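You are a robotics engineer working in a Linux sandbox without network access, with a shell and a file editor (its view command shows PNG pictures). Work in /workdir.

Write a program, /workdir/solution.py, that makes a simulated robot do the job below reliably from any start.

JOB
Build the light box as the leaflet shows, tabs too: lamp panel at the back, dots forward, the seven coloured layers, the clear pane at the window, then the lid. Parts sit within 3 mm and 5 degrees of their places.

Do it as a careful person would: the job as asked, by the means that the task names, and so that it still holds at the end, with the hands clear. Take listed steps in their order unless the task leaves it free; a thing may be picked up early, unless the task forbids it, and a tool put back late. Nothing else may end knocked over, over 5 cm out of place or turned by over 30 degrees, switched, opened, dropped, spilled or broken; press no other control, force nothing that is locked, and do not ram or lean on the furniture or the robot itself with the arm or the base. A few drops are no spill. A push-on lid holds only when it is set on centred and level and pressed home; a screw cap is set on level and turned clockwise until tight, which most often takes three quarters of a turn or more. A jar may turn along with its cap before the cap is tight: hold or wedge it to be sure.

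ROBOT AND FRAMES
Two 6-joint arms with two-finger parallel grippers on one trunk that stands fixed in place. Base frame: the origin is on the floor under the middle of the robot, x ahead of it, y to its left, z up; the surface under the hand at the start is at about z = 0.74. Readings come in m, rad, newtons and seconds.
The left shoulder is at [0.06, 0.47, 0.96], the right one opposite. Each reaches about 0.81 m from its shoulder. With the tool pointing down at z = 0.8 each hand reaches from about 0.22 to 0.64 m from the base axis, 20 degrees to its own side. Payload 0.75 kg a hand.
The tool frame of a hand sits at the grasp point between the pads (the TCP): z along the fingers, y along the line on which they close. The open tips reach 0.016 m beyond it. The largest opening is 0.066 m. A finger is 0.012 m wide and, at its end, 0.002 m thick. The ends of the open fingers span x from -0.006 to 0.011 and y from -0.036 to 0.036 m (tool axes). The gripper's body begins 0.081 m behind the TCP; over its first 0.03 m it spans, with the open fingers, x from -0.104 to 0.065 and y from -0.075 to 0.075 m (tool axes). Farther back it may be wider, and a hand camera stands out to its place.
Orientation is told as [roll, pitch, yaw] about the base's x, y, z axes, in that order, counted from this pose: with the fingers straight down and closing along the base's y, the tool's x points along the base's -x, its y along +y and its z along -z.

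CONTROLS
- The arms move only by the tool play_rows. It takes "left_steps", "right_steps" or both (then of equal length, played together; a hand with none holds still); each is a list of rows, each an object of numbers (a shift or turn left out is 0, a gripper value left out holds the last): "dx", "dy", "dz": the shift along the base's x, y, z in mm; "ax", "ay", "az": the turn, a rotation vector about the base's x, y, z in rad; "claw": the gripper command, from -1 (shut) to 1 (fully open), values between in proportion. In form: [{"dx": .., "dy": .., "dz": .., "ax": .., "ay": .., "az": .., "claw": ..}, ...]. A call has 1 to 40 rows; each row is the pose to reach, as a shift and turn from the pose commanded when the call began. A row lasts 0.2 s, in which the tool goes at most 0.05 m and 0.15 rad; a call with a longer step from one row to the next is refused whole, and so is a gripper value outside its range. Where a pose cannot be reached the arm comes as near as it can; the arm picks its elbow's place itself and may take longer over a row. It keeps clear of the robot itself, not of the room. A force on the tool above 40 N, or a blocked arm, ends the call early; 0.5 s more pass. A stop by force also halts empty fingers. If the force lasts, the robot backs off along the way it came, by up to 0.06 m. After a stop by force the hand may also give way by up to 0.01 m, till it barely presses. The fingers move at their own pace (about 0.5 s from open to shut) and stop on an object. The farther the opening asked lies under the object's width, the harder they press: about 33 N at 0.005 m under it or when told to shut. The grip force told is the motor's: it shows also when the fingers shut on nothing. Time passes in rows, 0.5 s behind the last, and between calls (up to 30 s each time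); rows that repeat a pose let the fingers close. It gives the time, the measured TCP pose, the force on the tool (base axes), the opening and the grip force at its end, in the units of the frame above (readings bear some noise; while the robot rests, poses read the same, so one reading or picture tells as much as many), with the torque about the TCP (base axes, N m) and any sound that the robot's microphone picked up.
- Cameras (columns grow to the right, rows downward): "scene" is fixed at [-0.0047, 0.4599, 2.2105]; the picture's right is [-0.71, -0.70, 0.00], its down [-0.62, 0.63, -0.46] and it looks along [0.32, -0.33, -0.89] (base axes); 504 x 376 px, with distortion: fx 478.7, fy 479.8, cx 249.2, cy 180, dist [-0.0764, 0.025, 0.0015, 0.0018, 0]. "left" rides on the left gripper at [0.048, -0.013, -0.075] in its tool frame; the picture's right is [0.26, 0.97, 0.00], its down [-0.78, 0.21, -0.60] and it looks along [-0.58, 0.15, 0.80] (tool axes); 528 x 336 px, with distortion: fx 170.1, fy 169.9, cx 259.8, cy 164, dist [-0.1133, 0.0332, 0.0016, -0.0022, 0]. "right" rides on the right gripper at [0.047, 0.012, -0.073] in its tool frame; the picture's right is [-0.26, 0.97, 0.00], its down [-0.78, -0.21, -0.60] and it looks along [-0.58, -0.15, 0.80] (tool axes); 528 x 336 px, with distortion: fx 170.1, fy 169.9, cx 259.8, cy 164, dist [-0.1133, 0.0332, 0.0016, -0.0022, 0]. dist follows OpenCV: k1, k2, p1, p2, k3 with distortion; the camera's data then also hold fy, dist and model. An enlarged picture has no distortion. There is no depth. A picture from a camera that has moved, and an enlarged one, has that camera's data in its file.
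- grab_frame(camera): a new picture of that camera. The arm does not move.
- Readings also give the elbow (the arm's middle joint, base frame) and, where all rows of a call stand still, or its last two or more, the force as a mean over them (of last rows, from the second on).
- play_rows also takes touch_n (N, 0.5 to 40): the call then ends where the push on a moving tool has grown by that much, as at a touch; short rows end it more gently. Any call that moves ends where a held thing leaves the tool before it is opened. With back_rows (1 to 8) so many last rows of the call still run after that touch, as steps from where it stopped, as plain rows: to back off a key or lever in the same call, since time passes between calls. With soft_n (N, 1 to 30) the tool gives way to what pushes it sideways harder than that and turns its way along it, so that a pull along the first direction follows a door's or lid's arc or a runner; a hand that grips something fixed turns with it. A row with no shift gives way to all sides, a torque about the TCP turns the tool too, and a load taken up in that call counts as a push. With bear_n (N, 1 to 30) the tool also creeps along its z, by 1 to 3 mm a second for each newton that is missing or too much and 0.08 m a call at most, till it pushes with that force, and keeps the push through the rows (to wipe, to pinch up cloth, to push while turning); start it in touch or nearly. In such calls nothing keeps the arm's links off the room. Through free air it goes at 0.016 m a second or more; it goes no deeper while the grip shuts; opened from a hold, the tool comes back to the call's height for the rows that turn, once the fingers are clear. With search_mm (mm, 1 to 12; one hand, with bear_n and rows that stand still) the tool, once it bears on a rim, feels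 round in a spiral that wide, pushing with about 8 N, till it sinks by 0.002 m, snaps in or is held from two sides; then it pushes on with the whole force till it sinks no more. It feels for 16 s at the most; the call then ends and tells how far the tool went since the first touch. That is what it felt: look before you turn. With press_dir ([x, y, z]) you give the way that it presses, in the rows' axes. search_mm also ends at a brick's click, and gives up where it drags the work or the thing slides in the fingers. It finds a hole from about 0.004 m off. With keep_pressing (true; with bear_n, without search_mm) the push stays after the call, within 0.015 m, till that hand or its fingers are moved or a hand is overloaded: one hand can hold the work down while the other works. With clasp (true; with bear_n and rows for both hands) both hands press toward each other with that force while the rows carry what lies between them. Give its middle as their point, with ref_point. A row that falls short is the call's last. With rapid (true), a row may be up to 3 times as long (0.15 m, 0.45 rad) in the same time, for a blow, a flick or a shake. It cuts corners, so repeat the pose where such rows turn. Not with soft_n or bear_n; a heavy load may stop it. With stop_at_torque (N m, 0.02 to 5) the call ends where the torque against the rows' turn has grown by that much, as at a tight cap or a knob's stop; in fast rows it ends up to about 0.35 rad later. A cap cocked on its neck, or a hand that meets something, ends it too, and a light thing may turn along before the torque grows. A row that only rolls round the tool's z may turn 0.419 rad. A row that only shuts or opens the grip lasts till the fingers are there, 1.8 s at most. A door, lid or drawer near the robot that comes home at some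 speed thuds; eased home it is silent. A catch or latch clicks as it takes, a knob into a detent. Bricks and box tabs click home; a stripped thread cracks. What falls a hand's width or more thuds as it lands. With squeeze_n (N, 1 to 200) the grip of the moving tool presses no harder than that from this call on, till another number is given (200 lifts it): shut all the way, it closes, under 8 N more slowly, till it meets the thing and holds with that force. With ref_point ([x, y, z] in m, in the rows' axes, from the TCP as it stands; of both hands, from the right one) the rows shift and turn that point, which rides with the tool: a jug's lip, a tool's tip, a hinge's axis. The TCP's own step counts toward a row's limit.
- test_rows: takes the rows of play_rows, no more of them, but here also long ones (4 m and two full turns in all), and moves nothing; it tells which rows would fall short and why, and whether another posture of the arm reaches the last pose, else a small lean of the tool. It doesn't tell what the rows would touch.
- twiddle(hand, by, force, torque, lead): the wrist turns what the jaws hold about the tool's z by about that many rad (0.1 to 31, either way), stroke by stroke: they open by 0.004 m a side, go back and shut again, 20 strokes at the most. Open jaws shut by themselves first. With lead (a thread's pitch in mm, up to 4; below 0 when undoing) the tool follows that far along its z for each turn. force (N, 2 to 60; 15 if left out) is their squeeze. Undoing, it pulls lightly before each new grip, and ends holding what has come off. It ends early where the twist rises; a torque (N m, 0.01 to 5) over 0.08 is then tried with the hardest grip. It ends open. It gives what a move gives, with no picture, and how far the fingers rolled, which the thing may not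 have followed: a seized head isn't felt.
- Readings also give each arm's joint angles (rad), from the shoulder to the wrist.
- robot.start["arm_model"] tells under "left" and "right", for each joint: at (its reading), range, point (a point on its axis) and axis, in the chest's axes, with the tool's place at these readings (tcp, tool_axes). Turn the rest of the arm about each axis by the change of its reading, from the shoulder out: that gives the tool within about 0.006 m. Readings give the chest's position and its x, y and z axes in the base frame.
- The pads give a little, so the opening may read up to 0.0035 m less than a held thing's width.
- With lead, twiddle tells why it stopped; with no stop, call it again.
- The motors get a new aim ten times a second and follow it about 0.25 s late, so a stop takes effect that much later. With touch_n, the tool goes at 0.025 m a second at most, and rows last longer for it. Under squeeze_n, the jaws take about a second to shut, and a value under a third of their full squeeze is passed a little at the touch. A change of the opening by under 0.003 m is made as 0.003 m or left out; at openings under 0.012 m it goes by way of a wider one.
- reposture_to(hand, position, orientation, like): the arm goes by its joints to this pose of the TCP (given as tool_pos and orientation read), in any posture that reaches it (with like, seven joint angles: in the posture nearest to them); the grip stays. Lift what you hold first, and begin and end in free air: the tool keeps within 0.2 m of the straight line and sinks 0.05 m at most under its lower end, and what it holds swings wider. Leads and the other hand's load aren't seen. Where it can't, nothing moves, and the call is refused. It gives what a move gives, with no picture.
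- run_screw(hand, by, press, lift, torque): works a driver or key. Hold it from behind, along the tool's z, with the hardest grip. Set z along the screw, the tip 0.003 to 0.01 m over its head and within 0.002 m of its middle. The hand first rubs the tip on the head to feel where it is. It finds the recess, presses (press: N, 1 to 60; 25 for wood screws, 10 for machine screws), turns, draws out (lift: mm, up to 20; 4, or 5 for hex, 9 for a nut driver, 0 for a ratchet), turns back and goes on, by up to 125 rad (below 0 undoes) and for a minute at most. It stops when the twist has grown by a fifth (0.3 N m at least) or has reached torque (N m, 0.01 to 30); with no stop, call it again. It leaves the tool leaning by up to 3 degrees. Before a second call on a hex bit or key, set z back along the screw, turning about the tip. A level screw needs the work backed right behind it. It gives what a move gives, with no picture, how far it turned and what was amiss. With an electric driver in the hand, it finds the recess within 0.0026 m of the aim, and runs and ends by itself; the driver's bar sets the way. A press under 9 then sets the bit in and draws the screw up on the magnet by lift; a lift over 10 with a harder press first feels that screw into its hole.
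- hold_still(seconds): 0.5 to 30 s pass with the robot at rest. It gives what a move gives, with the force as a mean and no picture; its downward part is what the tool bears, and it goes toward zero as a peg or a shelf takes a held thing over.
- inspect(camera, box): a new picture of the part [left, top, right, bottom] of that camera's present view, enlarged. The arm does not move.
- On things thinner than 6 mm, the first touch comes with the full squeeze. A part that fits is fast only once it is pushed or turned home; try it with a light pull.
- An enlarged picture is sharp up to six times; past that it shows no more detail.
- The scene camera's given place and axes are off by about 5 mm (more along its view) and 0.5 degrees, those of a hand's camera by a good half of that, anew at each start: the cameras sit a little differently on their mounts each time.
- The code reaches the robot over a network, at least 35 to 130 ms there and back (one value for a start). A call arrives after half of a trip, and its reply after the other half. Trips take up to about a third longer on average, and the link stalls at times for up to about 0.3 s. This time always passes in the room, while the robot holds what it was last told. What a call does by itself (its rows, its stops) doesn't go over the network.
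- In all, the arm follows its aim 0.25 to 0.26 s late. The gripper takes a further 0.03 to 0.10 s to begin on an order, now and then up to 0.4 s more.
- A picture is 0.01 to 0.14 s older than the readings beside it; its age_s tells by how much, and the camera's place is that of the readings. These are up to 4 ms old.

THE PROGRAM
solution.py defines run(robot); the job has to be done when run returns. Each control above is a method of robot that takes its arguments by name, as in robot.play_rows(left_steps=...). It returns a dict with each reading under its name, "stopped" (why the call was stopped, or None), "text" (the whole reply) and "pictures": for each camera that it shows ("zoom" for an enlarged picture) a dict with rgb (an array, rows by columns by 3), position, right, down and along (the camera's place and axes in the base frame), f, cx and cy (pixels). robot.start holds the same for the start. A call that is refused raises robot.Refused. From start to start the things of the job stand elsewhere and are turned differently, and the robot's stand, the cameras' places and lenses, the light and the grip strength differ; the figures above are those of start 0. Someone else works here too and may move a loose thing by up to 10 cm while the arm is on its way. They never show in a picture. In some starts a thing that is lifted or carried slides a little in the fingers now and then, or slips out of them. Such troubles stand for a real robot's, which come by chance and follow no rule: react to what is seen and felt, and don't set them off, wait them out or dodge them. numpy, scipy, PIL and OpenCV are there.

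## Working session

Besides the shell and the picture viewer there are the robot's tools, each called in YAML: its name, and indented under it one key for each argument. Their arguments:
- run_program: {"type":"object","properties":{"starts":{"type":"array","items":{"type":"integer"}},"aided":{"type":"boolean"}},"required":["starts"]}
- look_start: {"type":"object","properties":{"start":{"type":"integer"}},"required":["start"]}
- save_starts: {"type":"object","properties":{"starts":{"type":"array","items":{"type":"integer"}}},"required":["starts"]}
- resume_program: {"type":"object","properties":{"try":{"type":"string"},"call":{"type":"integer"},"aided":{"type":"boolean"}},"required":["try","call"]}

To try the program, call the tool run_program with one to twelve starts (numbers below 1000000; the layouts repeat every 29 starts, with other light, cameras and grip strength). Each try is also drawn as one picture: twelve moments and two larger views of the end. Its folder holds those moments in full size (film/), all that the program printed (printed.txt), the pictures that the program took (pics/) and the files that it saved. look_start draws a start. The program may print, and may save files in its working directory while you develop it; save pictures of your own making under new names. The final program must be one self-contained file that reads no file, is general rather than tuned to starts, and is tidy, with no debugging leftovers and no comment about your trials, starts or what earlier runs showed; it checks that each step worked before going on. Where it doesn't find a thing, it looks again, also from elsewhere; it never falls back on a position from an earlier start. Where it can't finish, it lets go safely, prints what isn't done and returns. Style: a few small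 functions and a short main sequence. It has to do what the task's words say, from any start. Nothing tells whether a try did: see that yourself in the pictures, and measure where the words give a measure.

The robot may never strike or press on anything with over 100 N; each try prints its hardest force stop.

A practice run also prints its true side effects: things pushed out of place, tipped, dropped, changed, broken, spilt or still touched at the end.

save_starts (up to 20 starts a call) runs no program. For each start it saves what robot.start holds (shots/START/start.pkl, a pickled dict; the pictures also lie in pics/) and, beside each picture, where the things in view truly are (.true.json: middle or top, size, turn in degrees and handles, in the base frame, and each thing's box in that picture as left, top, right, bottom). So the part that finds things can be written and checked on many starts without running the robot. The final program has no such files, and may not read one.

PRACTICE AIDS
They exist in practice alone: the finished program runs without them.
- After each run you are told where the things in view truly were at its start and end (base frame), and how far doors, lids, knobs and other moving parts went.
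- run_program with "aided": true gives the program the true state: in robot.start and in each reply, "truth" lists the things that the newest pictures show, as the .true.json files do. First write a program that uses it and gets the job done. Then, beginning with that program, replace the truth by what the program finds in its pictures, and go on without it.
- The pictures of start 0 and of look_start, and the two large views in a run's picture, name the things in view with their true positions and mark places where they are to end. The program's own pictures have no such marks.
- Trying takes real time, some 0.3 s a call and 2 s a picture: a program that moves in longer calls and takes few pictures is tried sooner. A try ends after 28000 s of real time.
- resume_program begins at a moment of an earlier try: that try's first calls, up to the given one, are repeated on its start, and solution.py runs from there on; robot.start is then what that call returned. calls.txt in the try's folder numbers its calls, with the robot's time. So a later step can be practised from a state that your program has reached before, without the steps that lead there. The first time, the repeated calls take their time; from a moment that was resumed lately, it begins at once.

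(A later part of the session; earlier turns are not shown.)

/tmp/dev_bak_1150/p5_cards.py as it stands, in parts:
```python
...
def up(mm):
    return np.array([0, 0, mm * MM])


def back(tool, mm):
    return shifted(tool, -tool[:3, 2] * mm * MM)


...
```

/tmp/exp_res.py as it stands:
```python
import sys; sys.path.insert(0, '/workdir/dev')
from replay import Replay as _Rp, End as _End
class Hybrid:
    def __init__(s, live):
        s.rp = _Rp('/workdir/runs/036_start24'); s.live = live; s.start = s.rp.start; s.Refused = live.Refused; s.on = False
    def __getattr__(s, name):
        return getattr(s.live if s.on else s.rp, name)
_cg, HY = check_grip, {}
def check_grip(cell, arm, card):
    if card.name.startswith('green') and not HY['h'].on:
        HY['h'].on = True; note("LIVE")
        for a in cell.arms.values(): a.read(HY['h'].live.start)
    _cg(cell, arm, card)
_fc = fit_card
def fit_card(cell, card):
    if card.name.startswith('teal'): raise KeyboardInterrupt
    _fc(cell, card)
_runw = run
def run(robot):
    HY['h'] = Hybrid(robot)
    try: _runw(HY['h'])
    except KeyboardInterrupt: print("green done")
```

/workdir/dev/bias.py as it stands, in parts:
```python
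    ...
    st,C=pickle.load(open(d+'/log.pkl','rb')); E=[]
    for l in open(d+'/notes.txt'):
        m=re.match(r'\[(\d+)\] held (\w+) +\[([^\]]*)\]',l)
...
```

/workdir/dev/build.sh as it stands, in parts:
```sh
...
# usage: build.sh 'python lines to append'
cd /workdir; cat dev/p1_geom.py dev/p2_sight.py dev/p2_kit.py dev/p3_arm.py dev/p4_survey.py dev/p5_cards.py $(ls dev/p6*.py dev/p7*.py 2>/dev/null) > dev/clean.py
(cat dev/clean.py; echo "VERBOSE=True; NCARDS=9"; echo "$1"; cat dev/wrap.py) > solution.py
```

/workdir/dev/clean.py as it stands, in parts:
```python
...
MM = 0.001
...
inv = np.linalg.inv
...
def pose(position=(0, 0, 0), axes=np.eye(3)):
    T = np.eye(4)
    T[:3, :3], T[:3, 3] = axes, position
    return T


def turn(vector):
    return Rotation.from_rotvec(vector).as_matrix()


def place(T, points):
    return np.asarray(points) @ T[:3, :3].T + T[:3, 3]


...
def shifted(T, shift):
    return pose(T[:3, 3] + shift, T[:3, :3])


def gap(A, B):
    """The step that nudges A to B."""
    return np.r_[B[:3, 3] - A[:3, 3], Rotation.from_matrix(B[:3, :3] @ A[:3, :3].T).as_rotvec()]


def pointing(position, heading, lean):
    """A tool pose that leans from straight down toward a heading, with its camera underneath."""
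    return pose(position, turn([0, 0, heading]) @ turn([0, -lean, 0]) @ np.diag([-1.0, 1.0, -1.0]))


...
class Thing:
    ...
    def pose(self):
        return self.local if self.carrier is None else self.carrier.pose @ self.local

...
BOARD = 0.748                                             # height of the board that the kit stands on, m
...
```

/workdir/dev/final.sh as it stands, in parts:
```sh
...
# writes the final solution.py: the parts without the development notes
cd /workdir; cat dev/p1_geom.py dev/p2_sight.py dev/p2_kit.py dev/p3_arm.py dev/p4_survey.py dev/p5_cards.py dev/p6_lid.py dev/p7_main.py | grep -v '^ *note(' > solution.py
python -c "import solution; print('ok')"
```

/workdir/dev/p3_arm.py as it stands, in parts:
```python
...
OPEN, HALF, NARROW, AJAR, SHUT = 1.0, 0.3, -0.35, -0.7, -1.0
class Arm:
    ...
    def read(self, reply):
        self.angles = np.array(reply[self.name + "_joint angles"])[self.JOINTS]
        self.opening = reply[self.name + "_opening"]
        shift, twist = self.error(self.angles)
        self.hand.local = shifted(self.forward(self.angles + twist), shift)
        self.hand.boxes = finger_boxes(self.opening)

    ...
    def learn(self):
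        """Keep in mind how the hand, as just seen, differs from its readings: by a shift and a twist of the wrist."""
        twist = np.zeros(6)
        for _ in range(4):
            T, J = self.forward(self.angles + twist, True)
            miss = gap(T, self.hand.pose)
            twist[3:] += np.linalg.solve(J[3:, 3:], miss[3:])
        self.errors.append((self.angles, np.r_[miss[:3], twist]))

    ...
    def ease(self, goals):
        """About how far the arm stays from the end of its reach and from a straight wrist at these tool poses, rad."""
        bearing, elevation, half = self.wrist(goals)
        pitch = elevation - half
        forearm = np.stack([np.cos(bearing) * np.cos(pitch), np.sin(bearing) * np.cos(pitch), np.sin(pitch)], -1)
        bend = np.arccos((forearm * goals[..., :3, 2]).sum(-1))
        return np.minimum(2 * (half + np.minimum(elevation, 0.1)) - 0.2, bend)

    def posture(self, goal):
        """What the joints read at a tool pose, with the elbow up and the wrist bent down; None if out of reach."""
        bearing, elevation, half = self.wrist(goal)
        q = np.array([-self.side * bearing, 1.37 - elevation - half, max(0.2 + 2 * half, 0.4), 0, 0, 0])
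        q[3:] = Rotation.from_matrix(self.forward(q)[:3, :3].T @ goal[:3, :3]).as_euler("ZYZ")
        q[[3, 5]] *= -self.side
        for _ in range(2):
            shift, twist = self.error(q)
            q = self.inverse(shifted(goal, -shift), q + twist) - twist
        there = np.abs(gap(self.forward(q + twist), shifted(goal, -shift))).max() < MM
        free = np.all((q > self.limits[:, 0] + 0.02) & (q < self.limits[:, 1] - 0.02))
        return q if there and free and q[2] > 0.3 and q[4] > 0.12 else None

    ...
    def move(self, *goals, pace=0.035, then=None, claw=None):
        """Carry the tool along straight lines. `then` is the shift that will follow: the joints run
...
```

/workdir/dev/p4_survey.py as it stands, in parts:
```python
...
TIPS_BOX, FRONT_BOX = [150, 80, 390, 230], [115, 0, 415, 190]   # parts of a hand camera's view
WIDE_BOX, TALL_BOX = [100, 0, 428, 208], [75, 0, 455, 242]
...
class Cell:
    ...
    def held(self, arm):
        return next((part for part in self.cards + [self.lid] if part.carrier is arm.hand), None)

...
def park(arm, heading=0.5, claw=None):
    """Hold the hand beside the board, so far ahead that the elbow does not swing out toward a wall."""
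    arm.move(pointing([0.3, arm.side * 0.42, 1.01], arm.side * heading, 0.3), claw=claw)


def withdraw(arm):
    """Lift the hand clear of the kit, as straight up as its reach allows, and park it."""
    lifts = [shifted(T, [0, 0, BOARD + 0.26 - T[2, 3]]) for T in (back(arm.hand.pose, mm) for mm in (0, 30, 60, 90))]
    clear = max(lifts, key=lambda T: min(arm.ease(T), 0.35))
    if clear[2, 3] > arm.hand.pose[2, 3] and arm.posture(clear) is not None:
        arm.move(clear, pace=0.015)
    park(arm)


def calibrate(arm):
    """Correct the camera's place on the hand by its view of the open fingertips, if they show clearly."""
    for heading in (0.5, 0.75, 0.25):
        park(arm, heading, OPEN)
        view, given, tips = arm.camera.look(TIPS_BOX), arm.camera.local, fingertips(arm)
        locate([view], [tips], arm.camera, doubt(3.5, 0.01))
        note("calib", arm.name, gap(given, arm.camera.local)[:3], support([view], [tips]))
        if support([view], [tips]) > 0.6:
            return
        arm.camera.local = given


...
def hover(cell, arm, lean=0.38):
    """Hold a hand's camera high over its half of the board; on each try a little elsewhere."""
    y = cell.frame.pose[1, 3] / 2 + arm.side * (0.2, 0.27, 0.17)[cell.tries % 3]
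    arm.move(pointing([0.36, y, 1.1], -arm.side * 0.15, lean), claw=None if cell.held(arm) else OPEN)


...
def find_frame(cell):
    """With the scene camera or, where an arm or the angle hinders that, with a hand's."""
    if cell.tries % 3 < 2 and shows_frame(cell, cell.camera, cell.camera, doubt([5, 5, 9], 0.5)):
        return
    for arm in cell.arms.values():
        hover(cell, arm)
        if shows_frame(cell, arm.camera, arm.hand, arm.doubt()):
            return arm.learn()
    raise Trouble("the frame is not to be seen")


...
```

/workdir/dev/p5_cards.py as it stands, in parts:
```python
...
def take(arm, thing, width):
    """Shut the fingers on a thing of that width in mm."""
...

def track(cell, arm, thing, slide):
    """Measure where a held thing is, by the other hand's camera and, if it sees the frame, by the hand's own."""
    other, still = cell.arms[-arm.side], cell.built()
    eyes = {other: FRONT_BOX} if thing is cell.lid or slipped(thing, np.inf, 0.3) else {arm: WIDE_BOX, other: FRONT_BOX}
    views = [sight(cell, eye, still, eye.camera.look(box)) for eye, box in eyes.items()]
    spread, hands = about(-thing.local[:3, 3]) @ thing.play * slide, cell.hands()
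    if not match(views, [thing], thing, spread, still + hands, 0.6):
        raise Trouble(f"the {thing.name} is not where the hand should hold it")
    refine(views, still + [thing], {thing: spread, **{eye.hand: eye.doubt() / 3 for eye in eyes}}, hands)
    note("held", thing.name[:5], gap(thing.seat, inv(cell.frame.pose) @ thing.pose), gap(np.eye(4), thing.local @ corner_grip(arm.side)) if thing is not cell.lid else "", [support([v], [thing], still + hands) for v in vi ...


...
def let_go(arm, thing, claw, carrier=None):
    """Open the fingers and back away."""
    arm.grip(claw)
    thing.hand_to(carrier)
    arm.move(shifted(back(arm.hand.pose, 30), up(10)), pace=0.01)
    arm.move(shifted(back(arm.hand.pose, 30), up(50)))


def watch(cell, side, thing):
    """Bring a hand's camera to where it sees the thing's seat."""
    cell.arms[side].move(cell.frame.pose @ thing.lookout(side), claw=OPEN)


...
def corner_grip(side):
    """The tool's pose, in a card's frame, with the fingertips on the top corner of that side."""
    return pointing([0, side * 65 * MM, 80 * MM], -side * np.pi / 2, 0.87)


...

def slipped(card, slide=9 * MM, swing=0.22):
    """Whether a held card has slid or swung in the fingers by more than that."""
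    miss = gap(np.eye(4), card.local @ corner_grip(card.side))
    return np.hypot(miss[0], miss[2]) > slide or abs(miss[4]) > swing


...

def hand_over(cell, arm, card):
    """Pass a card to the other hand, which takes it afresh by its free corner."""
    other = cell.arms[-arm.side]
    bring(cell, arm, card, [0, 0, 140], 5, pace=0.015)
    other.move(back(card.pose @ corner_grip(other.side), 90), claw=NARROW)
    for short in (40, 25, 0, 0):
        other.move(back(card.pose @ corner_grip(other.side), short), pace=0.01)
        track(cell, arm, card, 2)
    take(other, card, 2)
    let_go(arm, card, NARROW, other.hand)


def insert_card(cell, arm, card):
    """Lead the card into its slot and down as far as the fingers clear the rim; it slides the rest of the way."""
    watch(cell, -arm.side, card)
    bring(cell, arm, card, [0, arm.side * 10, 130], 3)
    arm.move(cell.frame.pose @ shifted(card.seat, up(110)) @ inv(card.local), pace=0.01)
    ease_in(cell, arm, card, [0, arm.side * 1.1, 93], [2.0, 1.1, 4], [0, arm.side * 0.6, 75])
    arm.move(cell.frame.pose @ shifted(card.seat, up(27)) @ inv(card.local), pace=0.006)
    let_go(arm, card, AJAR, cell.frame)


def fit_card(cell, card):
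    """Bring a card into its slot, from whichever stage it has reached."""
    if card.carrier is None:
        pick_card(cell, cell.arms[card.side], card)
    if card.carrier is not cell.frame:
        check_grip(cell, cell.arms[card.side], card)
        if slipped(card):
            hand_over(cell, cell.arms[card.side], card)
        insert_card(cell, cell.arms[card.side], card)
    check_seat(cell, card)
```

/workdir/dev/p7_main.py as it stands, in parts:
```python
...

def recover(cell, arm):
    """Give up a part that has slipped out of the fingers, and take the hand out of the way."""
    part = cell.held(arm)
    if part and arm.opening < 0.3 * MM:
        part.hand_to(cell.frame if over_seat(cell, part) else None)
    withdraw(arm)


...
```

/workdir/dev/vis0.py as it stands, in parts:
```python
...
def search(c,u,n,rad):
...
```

```bash
cd /workdir; python - <<'E'
import glob,re,numpy as np
v=[float(re.search(r'False \[([^\]]*)\]',l)[1].split()[4]) for d in glob.glob('runs/02[78]*')+glob.glob('runs/032*') for l in open(d+'/notes.txt') if re.search(r'grip \w+ +False',l)]
print(len(v),np.percentile(v,[0,1,5,50,95,99]))
def sub(f,a,b):
    s=open(f).read(); assert s.count(a)==1,(f,a,s.count(a)); open(f,'w').write(s.replace(a,b))
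f='dev/p5_cards.py'
sub(f,'''def track(cell, arm, thing, slide):
    """Measure where a held thing is, by the other hand's camera and, if it sees the frame, by the hand's own."""
''','''def track(cell, arm, thing, slide, both=True):
    """Measure where a held thing is, by the other hand's camera or, for a card, by both hands' cameras."""
''')
sub(f,'''    eyes = {other: FRONT_BOX} if thing is cell.lid or slipped(thing, np.inf, 0.3) else {arm: WIDE_BOX, other: FRONT_BOX}
''','''    eyes = {arm: WIDE_BOX, other: FRONT_BOX} if both and thing is not cell.lid else {other: FRONT_BOX}
''')
sub(f,'''    arm.move(shifted(back(arm.hand.pose, 30), up(50)))
''','''    arm.move(arm.easiest([shifted(back(arm.hand.pose, 30), up(50)), back(arm.hand.pose, 70)]))
''')
s=open(f).read()
a=s.index('def slipped('); b=s.index('def check_grip(')
s=s[:a]+'''def slipped(card):
    """Whether a held card lies too far off the corner grip to be put in."""
    miss = gap(np.eye(4), card.local @ corner_grip(card.side))
    return np.hypot(miss[0], miss[2]) > 9 * MM or not -0.1 < miss[4] < 0.22


'''+s[b:]
a=s.index('def hand_over('); b=s.index('def insert_card(')
s=s[:a]+'''def leaning(tool, least, most):
    """The tool pose, turned about its pads as far as is needed to keep its lean within bounds."""
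    lean = np.arccos(-tool[2, 2])
    return tool @ pose(up(7), turn([0, lean - np.clip(lean, least, most), 0])) @ pose(up(-7))


def hand_over(cell, arm, card):
    """Pass a card to the other hand, which takes it afresh by its free corner. A card that has swung
    down may hang by a mere tip, so it is passed as it hangs and set upright by the new grip."""
    def grip():
        return leaning(card.pose @ corner_grip(other.side), 0.65, 1.1)

    other, tool = cell.arms[-arm.side], leaning(cell.frame.pose @ inv(card.local), 0.5, 0.87)
    watch(cell, other.side, card)
    meeting = place(cell.frame.pose, [min(card.seat[0, 3], -0.02), 0, 0.2])
    arm.move(shifted(tool, meeting - place(tool @ card.local, up(42))), pace=0.015)
    track(cell, arm, card, 5, both=False)
    other.move(back(grip(), 90), claw=NARROW)
    for short in (40, 25, 0, 0):
        other.move(back(grip(), short), pace=0.01)
        track(cell, arm, card, 2, both=False)
    take(other, card, 2)
    let_go(arm, card, NARROW, other.hand)


'''+s[b:]
open(f,'w').write(s)
sub(f,'''        if slipped(card):
            hand_over(cell, cell.arms[card.side], card)
''','''        for _ in range(4):
            if slipped(card):
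                hand_over(cell, cell.arms[card.side], card)
''')
sub('dev/p3_arm.py','''    def posture(self, goal):''','''    def easiest(self, goals):
        """The first of these tool poses that the arm reaches with ease, or else the easiest."""
        return max(goals, key=lambda goal: min(self.ease(goal), 0.35))

    def posture(self, goal):''')
f='dev/p4_survey.py'
s=open(f).read()
a=s.index('def withdraw('); b=s.index('def calibrate(')
s=s[:a]+'''def withdraw(arm, loaded=False):
    """Lift the hand clear of the kit, as straight up as its reach allows, and take it aside; a load stays upright."""
    backed = [back(arm.hand.pose, mm) for mm in (0, 30, 60, 90)]
    clear = arm.easiest([shifted(tool, [0, 0, BOARD + 0.26 - tool[2, 3]]) for tool in backed])
    if clear[2, 3] > arm.hand.pose[2, 3] and arm.posture(clear) is not None:
        arm.move(clear, pace=0.015)
    if loaded:
        arm.move(pointing([0.45, arm.side * 0.28, 1.04], -arm.side * np.pi / 2, 0.87), pace=0.02)
    else:
        park(arm)


'''+s[b:]
open(f,'w').write(s)
sub(f,'''    for arm in cell.arms.values():
        hover(cell, arm)
        if shows_frame''','''    for arm in [arm for arm in cell.arms.values() if not cell.held(arm)]:
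        hover(cell, arm)
        if shows_frame''')
sub('dev/p7_main.py','''else None)
    withdraw(arm)
''','''else None)
    withdraw(arm, loaded=cell.held(arm) is not None)
''')
sub('dev/p6_lid.py','''        withdraw(arm)
    for _ in range(3):''','''        recover(cell, arm)
    for _ in range(3):''')
E
grep -n "cell.held\|withdraw(" dev/p*.py; dev/build.sh "VERBOSE=False
$(cat /tmp/exp_res.py)"; python -c "import solution"
```

```text
159 [-22.6   -18.342 -14.03   -1.8    44.22  118.354]
dev/p4_survey.py:78:def withdraw(arm, loaded=False):
dev/p4_survey.py:116:    arm.move(pointing([0.36, y, 1.1], -arm.side * 0.15, lean), claw=None if cell.held(arm) else OPEN)
dev/p4_survey.py:141:    for arm in [arm for arm in cell.arms.values() if not cell.held(arm)]:
dev/p5_cards.py:83:        withdraw(cell.arms[-thing.side])
dev/p5_cards.py:87:        withdraw(cell.arms[thing.side])
dev/p7_main.py:12:    part = cell.held(arm)
dev/p7_main.py:15:    withdraw(arm, loaded=cell.held(arm) is not None)
dev/p7_main.py:23:        if not cell.held(arm):
dev/p7_main.py:27:    if any(card.carrier is None for card in cell.cards) and not any(map(cell.held, cell.arms.values())):
dev/p7_main.py:34:    part = cell.held(arm)
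dev/p7_main.py:39:        withdraw(arm)
```

```bash
cd /workdir; ls; ls dev; cat dev/build.sh dev/final.sh; cat /tmp/exp_res.py; wc -l dev/p*.py
```

```text
dev
pics
runs
shots
solution.py
start0
__pycache__
base.py
bias.py
build.sh
clean.py
collect.py
dbg.py
dims.py
events.py
final.sh
fing.py
geo.py
joints.py
kin.py
mock.py
old_solution.py
p1_geom.py
p2_kit.py
p2_sight.py
p3_arm.py
p4_survey.py
p5_cards.py
p6_lid.py
p7_main.py
pics.py
replay.py
sheet.py
slides.py
sumry.py
truth.py
vis0.py
wrap.py
#!/bin/bash
# usage: build.sh 'python lines to append'
cd /workdir; cat dev/p1_geom.py dev/p2_sight.py dev/p2_kit.py dev/p3_arm.py dev/p4_survey.py dev/p5_cards.py $(ls dev/p6*.py dev/p7*.py 2>/dev/null) > dev/clean.py
(cat dev/clean.py; echo "VERBOSE=True; NCARDS=9"; echo "$1"; cat dev/wrap.py) > solution.py
#!/bin/bash
# writes the final solution.py: the parts without the development notes
cd /workdir; cat dev/p1_geom.py dev/p2_sight.py dev/p2_kit.py dev/p3_arm.py dev/p4_survey.py dev/p5_cards.py dev/p6_lid.py dev/p7_main.py | grep -v '^ *note(' > solution.py
python -c "import solution; print('ok')"
import sys; sys.path.insert(0, '/workdir/dev')
from replay import Replay as _Rp, End as _End
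class Hybrid:
    def __init__(s, live):
        s.rp = _Rp('/workdir/runs/036_start24'); s.live = live; s.start = s.rp.start; s.Refused = live.Refused; s.on = False
    def __getattr__(s, name):
        return getattr(s.live if s.on else s.rp, name)
_cg, HY = check_grip, {}
def check_grip(cell, arm, card):
    if card.name.startswith('green') and not HY['h'].on:
        HY['h'].on = True; note("LIVE")
        for a in cell.arms.values(): a.read(HY['h'].live.start)
    _cg(cell, arm, card)
_fc = fit_card
def fit_card(cell, card):
    if card.name.startswith('teal'): raise KeyboardInterrupt
    _fc(cell, card)
_runw = run
def run(robot):
    HY['h'] = Hybrid(robot)
    try: _runw(HY['h'])
    except KeyboardInterrupt: print("green done")
   64 dev/p1_geom.py
  105 dev/p2_kit.py
  256 dev/p2_sight.py
  162 dev/p3_arm.py
  186 dev/p4_survey.py
  205 dev/p5_cards.py
  102 dev/p6_lid.py
   61 dev/p7_main.py
   15 dev/pics.py
 1156 total
```

```bash
cd /workdir; cat dev/p5*.py dev/p6*.py dev/p7*.py
```

```text
# ---------------------------------------------------------------- handling

def take(arm, thing, width):
    """Shut the fingers on a thing of that width in mm."""
    arm.grip(SHUT)
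    if not max(width - 3.5, 0.3) < arm.opening / MM < width + 2:
        arm.grip(NARROW if width < 10 else HALF)
        raise Trouble(f"the fingers missed the {thing.name}")
    if thing.carrier is None:
        thing.home = thing.pose
    thing.side = arm.side
    thing.hand_to(arm.hand)


def track(cell, arm, thing, slide, both=True):
    """Measure where a held thing is, by the other hand's camera or, for a card, by both hands' cameras."""
    other, still = cell.arms[-arm.side], cell.built()
    eyes = {arm: WIDE_BOX, other: FRONT_BOX} if both and thing is not cell.lid else {other: FRONT_BOX}
    views = [sight(cell, eye, still, eye.camera.look(box)) for eye, box in eyes.items()]
    spread, hands = about(-thing.local[:3, 3]) @ thing.play * slide, cell.hands()
    if not match(views, [thing], thing, spread, still + hands, 0.6):
        raise Trouble(f"the {thing.name} is not where the hand should hold it")
    refine(views, still + [thing], {thing: spread, **{eye.hand: eye.doubt() / 3 for eye in eyes}}, hands)
    note("held", thing.name[:5], gap(thing.seat, inv(cell.frame.pose) @ thing.pose), gap(np.eye(4), thing.local @ corner_grip(arm.side)) if thing is not cell.lid else "", [support([v], [thing], still + hands) for v in views], [support([v], still, [thing] + hands) for v in views])


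def strays(thing, goal):
    """How many mm at most the thing's lower corners are off a goal pose, along each of its axes."""
    corners = np.array(list(product(*thing.boxes[0, :2], [0])))
    return np.abs(place(inv(goal) @ thing.pose, corners) - corners).max(0) / MM


def bring(cell, arm, thing, offset, slide=1.0, **how):
    """Carry a held thing to an offset (mm) from its seat; tells how far it is seen to stray from there."""
    goal = cell.frame.pose @ shifted(thing.seat, np.array(offset) * MM)
    arm.move(goal @ inv(thing.local), **how)
    track(cell, arm, thing, slide)
    return strays(thing, goal)


def ease_in(cell, arm, thing, over, tolerance, inside):
    """Line the thing up over the frame and lower it past the rim; where it catches, aim a little the other way."""
    aside = np.zeros(3)
    for attempt in range(14):
        if all(bring(cell, arm, thing, aside + over, then=up(-10), pace=0.008) < np.add(tolerance, 0.05 * attempt)):
            sag = arm.sag
            if all(bring(cell, arm, thing, aside + inside, 2, pace=0.004) < [3.5, 3.5, 5]):
                return
            miss = gap(thing.seat, inv(cell.frame.pose) @ thing.pose)[:2] / MM - inside[:2]
            arm.sag, aside[:2] = sag, np.clip(0.5 * (aside[:2] - miss), -1, 1)
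            note("CAUGHT", aside / 1000)
    raise Trouble(f"the {thing.name} does not go in")


def let_go(arm, thing, claw, carrier=None):
    """Open the fingers and back away."""
    arm.grip(claw)
    thing.hand_to(carrier)
    arm.move(shifted(back(arm.hand.pose, 30), up(10)), pace=0.01)
    arm.move(arm.easiest([shifted(back(arm.hand.pose, 30), up(50)), back(arm.hand.pose, 70)]))


def watch(cell, side, thing):
    """Bring a hand's camera to where it sees the thing's seat."""
    cell.arms[side].move(cell.frame.pose @ thing.lookout(side), claw=OPEN)


def sits(cell, side, thing):
    """Whether that hand's camera shows the thing in its seat."""
    arm, others, thing.local = cell.arms[side], cell.others([thing]), thing.seat
    watch(cell, side, thing)
    view = sight(cell, arm, cell.built(), arm.camera.look(FRONT_BOX))
    seen = match([view], [thing], thing, thing.settling, others, 0.5)
    note("seated", seen, gap(thing.seat, thing.local), support([view], [thing], others), strays(thing, cell.frame.pose @ thing.seat) / 1000)
    return seen and all(strays(thing, cell.frame.pose @ thing.seat) < [3, 3, 4])


def check_seat(cell, thing):
    """Make sure that a thing that was let go sits in its place; in doubt, look with the other hand."""
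    if not sits(cell, -thing.side, thing):
        withdraw(cell.arms[-thing.side])
        if not sits(cell, thing.side, thing):
            thing.hand_to(None if thing is cell.lid else cell.frame)
            raise Trouble(f"the {thing.name} does not sit in its place")
        withdraw(cell.arms[thing.side])
    thing.local = thing.seat
    cell.done.append(thing)


# ---------------------------------------------------------------- cards

def corner_grip(side):
    """The tool's pose, in a card's frame, with the fingertips on the top corner of that side."""
    return pointing([0, side * 65 * MM, 80 * MM], -side * np.pi / 2, 0.87)


def check_rack(cell, arm, card):
    """Fix the hand's pose against the rack, and measure how the cards lean in it."""
    row = [other for other in cell.cards if other.side == card.side and other not in cell.done]
    things = row + [cell.racks[card.side], cell.frame]
    view, lean = sight(cell, arm, things, arm.camera.look(WIDE_BOX)), doubt([1.2, 0.5, 0.1], [0.1, 1.5, 0.4])
    for other in row:
        locate([view], [other], other, lean, things + [arm.hand])
    refine([view], things, {arm.hand: arm.doubt(), **{other: lean for other in row}}, [arm.hand])
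    arm.learn()
    note("rack", gap(nudge(card.pose, gap(card.pose, np.eye(4)) * [0, 0, 0, 0.6, 0.6, 0]) @ corner_grip(arm.side), arm.hand.pose), support([view], things, [arm.hand]), support([view], [card], things + [arm.hand]))
    if support([view], [card], things + [arm.hand]) < 0.4:
        raise Trouble(f"the {card.name} is not where it stood")


def pick_card(cell, arm, card):
    """Close in on the card's outer corner, checking on the way, and draw it out of the rack."""
    def grip():
        """The corner grip on the card as it will stand when the fingers have pushed it nearly upright."""
        return nudge(card.pose, gap(card.pose, np.eye(4)) * [0, 0, 0, 0.6, 0.6, 0]) @ corner_grip(arm.side)

    above = shifted(back(grip(), 30), [-0.03, 0, 0.07])
    arm.move(shifted(above, up(40)), above, claw=HALF)
    check_rack(cell, arm, card)
    arm.move(back(grip(), 28), pace=0.015, claw=NARROW)
    check_rack(cell, arm, card)
    for attempt in range(5):
        arm.move(grip(), pace=0.008)
        check_rack(cell, arm, card)
        if all(np.abs(gap(grip(), arm.hand.pose)[:3]) < (np.array([2.2, 3, 3]) + 0.3 * attempt) * MM):
            break
    take(arm, card, 2)
    card.local[1, 3] = 0
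    arm.move(shifted(arm.hand.pose, up(30)), pace=0.008)
    if card.pose[2, 3] < card.home[2, 3] + 12 * MM:
        let_go(arm, card, NARROW)
        raise Trouble(f"the {card.name} sticks in the rack")
    arm.move(shifted(arm.hand.pose, up(148)))


def slipped(card):
    """Whether a held card lies too far off the corner grip to be put in."""
    miss = gap(np.eye(4), card.local @ corner_grip(card.side))
    return np.hypot(miss[0], miss[2]) > 9 * MM or not -0.1 < miss[4] < 0.22


def check_grip(cell, arm, card):
    """Show the card to the other hand's camera, so high that it clears the frame even if it has swung down."""
    other, taken, fits = cell.arms[-arm.side], card.local, []
    watch(cell, other.side, card)
    arm.move(cell.frame.pose @ shifted(card.seat, [0, arm.side * 0.05, 0.175]) @ corner_grip(arm.side))
    view = sight(cell, other, cell.built(), other.camera.look(TALL_BOX))
    for angle in np.arange(0, 1.4, 0.15):
        card.local = pose(up(min(25 * angle, 12)), turn([0, angle, 0])) @ inv(corner_grip(arm.side))
        locate([view], [card], card, about(-card.local[:3, 3]) @ doubt([5, 4, 6], [2, 5, 2]), cell.hands())
        fits.append((support([view], [card], cell.hands()), card.local))
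    _, card.local = max(fits, key=lambda fit: fit[0])
    note("grip", card.name[:5], slipped(card), gap(np.eye(4), card.local @ corner_grip(card.side)), [fit[0] for fit in fits])
    if not slipped(card):
        card.local = taken


def leaning(tool, least, most):
    """The tool pose, turned about its pads as far as is needed to keep its lean within bounds."""
    lean = np.arccos(-tool[2, 2])
    return tool @ pose(up(7), turn([0, lean - np.clip(lean, least, most), 0])) @ pose(up(-7))


def hand_over(cell, arm, card):
    """Pass a card to the other hand, which takes it afresh by its free corner. A card that has swung
    down may hang by a mere tip, so it is passed as it hangs and set upright by the new grip."""
    def grip():
        return leaning(card.pose @ corner_grip(other.side), 0.65, 1.1)

    other, tool = cell.arms[-arm.side], leaning(cell.frame.pose @ inv(card.local), 0.5, 0.87)
    watch(cell, other.side, card)
    meeting = place(cell.frame.pose, [min(card.seat[0, 3], -0.02), 0, 0.2])
    arm.move(shifted(tool, meeting - place(tool @ card.local, up(42))), pace=0.015)
    track(cell, arm, card, 5, both=False)
    other.move(back(grip(), 90), claw=NARROW)
    for short in (40, 25, 0, 0):
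        other.move(back(grip(), short), pace=0.01)
        track(cell, arm, card, 2, both=False)
    take(other, card, 2)
    let_go(arm, card, NARROW, other.hand)


def insert_card(cell, arm, card):
    """Lead the card into its slot and down as far as the fingers clear the rim; it slides the rest of the way."""
    watch(cell, -arm.side, card)
    bring(cell, arm, card, [0, arm.side * 10, 130], 3)
    arm.move(cell.frame.pose @ shifted(card.seat, up(110)) @ inv(card.local), pace=0.01)
    ease_in(cell, arm, card, [0, arm.side * 1.1, 93], [2.0, 1.1, 4], [0, arm.side * 0.6, 75])
    arm.move(cell.frame.pose @ shifted(card.seat, up(27)) @ inv(card.local), pace=0.006)
    let_go(arm, card, AJAR, cell.frame)


def fit_card(cell, card):
    """Bring a card into its slot, from whichever stage it has reached."""
    if card.carrier is None:
        pick_card(cell, cell.arms[card.side], card)
    if card.carrier is not cell.frame:
        check_grip(cell, cell.arms[card.side], card)
        for _ in range(4):
            if slipped(card):
                hand_over(cell, cell.arms[card.side], card)
        insert_card(cell, cell.arms[card.side], card)
    check_seat(cell, card)


# ---------------------------------------------------------------- lid

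EASY = 0.45                                               # the least ease with which the lid is put on
KNOB_GRIPS = np.array([pose(axes=turn([0, 0, heading])) @ pointing([-3 * MM, 0, 58 * MM], 0, lean)
                       for heading in np.radians(range(0, 360, 5)) for lean in (0.6, 0.69, 0.78, 0.87)])


def aloft(tools):
    """Tool poses drawn back, and raised so far that the lid clears the frame and the tabs."""
    tools = tools @ pose(up(-30))
    tools[..., 2, 3] = np.maximum(tools[..., 2, 3], BOARD + 0.225)
    return tools


def lid_ease(arm, poses, grips):
    """How easily the arm holds the lid at, and over, each of the poses with each of the grips."""
    tools = np.array(poses)[:, None] @ np.array(grips)
    return arm.ease(np.array([tools, pose(up(60)) @ tools, aloft(tools)])).min(0)


def lid_seats(cell):
    """The lid fits either way round."""
    return [cell.frame.pose @ cell.lid.seat @ pose(axes=turn([0, 0, heading])) for heading in (0, np.pi)]


def plan_carry(cell, start, goals):
    """The ease, arm and grip with which the lid is carried most easily from the start to one of the goals."""
    plans = []
    for arm in cell.arms.values():
        ease = np.minimum(lid_ease(arm, [start], KNOB_GRIPS)[0], lid_ease(arm, goals, KNOB_GRIPS).max(0))
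        plans.append((ease.max(), arm, KNOB_GRIPS[ease.argmax()]))
    return max(plans, key=lambda plan: plan[0])


def free_places(cell):
    """Poses of the lid on free parts of the board behind the frame."""
    taken = np.concatenate([place(thing.pose, thing.points) for thing in [cell.frame, *cell.racks.values()]])
    front = np.mean([rails.pose[:3, 3] for rails in cell.racks.values()], 0)
    spots = [at for at in grid([185, 205, 225], range(-240, 241, 20), [0]) + front
             if np.linalg.norm(taken[:, :2] - at[:2], axis=1).min() > 0.11]
    return [pose(at, turn([0, 0, heading])) for at in spots for heading in np.radians(range(0, 360, 15))]


def pick_lid(cell, lid):
    """Take the lid by its knob, with a grip that will do for the frame or else for a place nearer by."""
    find_lid(cell)
    for arm in cell.arms.values():
        park(arm)
    ease, arm, grip = plan_carry(cell, lid.pose, lid_seats(cell))
    note("ease", ease)
    if ease < EASY:
        ease, arm, grip = plan_carry(cell, lid.pose, [lid.pose])
    above = shifted(back(lid.pose @ grip, 40), up(50))
    arm.move(shifted(back(above, 20), up(70)), above, claw=HALF)
    for short, pace in ((25, 0.015), (0, 0.008)):
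        sight(cell, arm, [lid], arm.camera.look(WIDE_BOX), 0.65)
        arm.move(back(lid.pose @ grip, short), pace=pace)
    sight(cell, arm, [lid], arm.camera.look(WIDE_BOX))
    note("knob", gap(lid.pose @ grip, arm.hand.pose))
    take(arm, lid, 20)
    arm.move(shifted(back(arm.hand.pose, 10), up(40)), pace=0.012)


def shift_lid(cell, arm, lid):
    """Put the lid down where it can be taken with a better grip."""
    places, seats = free_places(cell), lid_seats(cell)
    eases = lid_ease(arm, places, [inv(lid.local)])[:, 0]
    _, stop = max(zip(eases, places), key=lambda way: min(way[0], plan_carry(cell, way[1], seats)[0]))
    arm.move(aloft(arm.hand.pose), aloft(stop @ inv(lid.local)))
    for height, pace in ((40, 0.02), (-4, 0.008)):
        arm.move(shifted(stop, up(height)) @ inv(lid.local), pace=pace)
    let_go(arm, lid, HALF)


def put_lid_on(cell, arm, lid):
    """Carry the lid over the frame and lower it on, watched by the other hand's camera."""
    watch(cell, -arm.side, lid)
    arm.move(aloft(arm.hand.pose), aloft(cell.frame.pose @ lid.seat @ inv(lid.local)))
    bring(cell, arm, lid, [0, 0, 60], 5, pace=0.015)
    bring(cell, arm, lid, [0, 0, 35], 1.5, pace=0.01)
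    ease_in(cell, arm, lid, [0, 0, 13], [1.3, 1.3, 3.5], [0, 0, -3])
    let_go(arm, lid, HALF, cell.frame)


def fit_lid(cell, lid):
    """Close the box, by way of a stop on the board where one grip cannot do it."""
    for arm in cell.arms.values():
        recover(cell, arm)
    for _ in range(3):
        if lid.carrier is None:
            pick_lid(cell, lid)
        if lid.carrier is not cell.frame:
            arm = cell.arms[lid.side]
            eases = lid_ease(arm, lid_seats(cell), [inv(lid.local)])
            lid.seat = inv(cell.frame.pose) @ lid_seats(cell)[eases.argmax()]
            note("eases", eases.max())
            (put_lid_on if eases.max() > EASY - 0.01 * cell.tries else shift_lid)(cell, arm, lid)
        if lid.carrier is cell.frame:
            return check_seat(cell, lid)
    raise Trouble("the lid cannot be taken in a grip that reaches the frame")


# ---------------------------------------------------------------- the job

def over_seat(cell, part):
    """Whether the part was last known in or above its seat."""
    return np.linalg.norm(gap(cell.frame.pose @ part.seat, part.pose)[:2]) < 25 * MM


def recover(cell, arm):
    """Give up a part that has slipped out of the fingers, and take the hand out of the way."""
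    part = cell.held(arm)
    if part and arm.opening < 0.3 * MM:
        part.hand_to(cell.frame if over_seat(cell, part) else None)
    withdraw(arm, loaded=cell.held(arm) is not None)


def survey(cell):
    """Take the hands out of the way and see where things are now."""
    for arm in cell.arms.values():
        recover(cell, arm)
        arm.errors.clear()
        if not cell.held(arm):
            calibrate(arm)
    if cell.lid.side is None or not over_seat(cell, cell.lid):
        find_frame(cell)
    if any(card.carrier is None for card in cell.cards) and not any(map(cell.held, cell.arms.values())):
        find_cards(cell)


def retire(cell, arm):
    """Set down what the hand still holds where it came from, and park the hand."""
    recover(cell, arm)
    part = cell.held(arm)
    if part:
        for height, pace in ((150, 0.035), (2 if part is cell.lid else 24, 0.008)):
            arm.move(shifted(part.home, up(height)) @ inv(part.local), pace=pace)
        let_go(arm, part, HALF)
        withdraw(arm)


def run(robot):
    cell = Cell(robot)
    while cell.tries < 10:
        try:
            survey(cell)
            for card in cell.cards[len(cell.done):]:
                fit_card(cell, card)
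            fit_lid(cell, cell.lid)
            break
        except (Trouble, robot.Refused) as trouble:
            note("TROUBLE", trouble)
            print("Trouble:", trouble)
            cell.tries += 1
    for arm in cell.arms.values():
        try:
            retire(cell, arm)
        except (Trouble, robot.Refused) as trouble:
            print("Trouble:", trouble)
    missing = [part.name for part in cell.cards + [cell.lid] if part not in cell.done]
    print("Not in place: " + ", ".join(missing) if missing else "The light box is built.")
```

resume_program:
  try: "035_start24"
  call: 176
  aided: true

```text
start 24: the program ran to its end; ended at 341 s after 52 calls; force stops 0; side effects: none; picture: runs/039_start24/film.png
truly, at the start (base frame, m): clear pane middle [0.432, -0.175, 0.801], turned -90.0 degrees; purple landscape layer middle [0.492, 0.235, 0.801], turned -90.0 degrees; blue landscape layer middle [0.465, -0.175, 0.801], turned -90.0 degrees; teal landscape layer middle [0.452, 0.235, 0.801], turned -90.0 degrees; green landscape layer middle [0.502, -0.175, 0.801], turned -90.0 degrees; yellow landscape layer middle [0.572, 0.235, 0.801], turned -90.0 degrees; orange landscape layer middle [0.532, 0.235, 0.801], turned -90.0 degrees; pink landscape layer middle [0.537, -0.175, 0.801], turned -90.0 degrees; white lamp panel middle [0.612, 0.235, 0.801], turned -90.0 degrees; wooden light box lid middle [0.665, -0.161, 0.776], turned 123.0 degrees; white light box frame middle [0.495, 0.03, 0.794], turned -90.0 degrees; teal box lid flap middle [0.6, 0.914, 0.741], turned to 0.0 degrees (shut 90.0, open 0.0); slate project board middle [0.565, 0.03, 0.755], turned -90.0 degrees
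truly, at the end (base frame, m): clear pane middle [0.432, -0.175, 0.801], turned -90.0 degrees; purple landscape layer middle [0.493, 0.235, 0.801], turned -90.0 degrees; blue landscape layer middle [0.465, -0.175, 0.801], turned -90.0 degrees; teal landscape layer middle [0.45, 0.235, 0.801], turned -90.0 degrees; green landscape layer middle [0.495, 0.031, 0.809], turned -90.0 degrees; yellow landscape layer middle [0.506, 0.03, 0.809], turned -90.0 degrees; orange landscape layer middle [0.517, 0.03, 0.809], turned -90.0 degrees; pink landscape layer middle [0.528, 0.03, 0.809], turned -90.0 degrees; white lamp panel middle [0.539, 0.031, 0.809], turned -90.0 degrees; wooden light box lid middle [0.665, -0.161, 0.776], turned 123.0 degrees; white light box frame middle [0.495, 0.03, 0.794], turned -90.0 degrees; slate project board middle [0.565, 0.03, 0.755], turned -90.0 degrees; light box leaflet middle [0.884, 0.012, 0.873], turned -90.0 degrees
truly, parts that move: teal box lid flap turns from 90 (shut) to 0 (open) degrees: 0 at the start, 0 to 0 on the way, 0 at the end
green done
cpu 43 t 340.5 calls 52 pics 18
```

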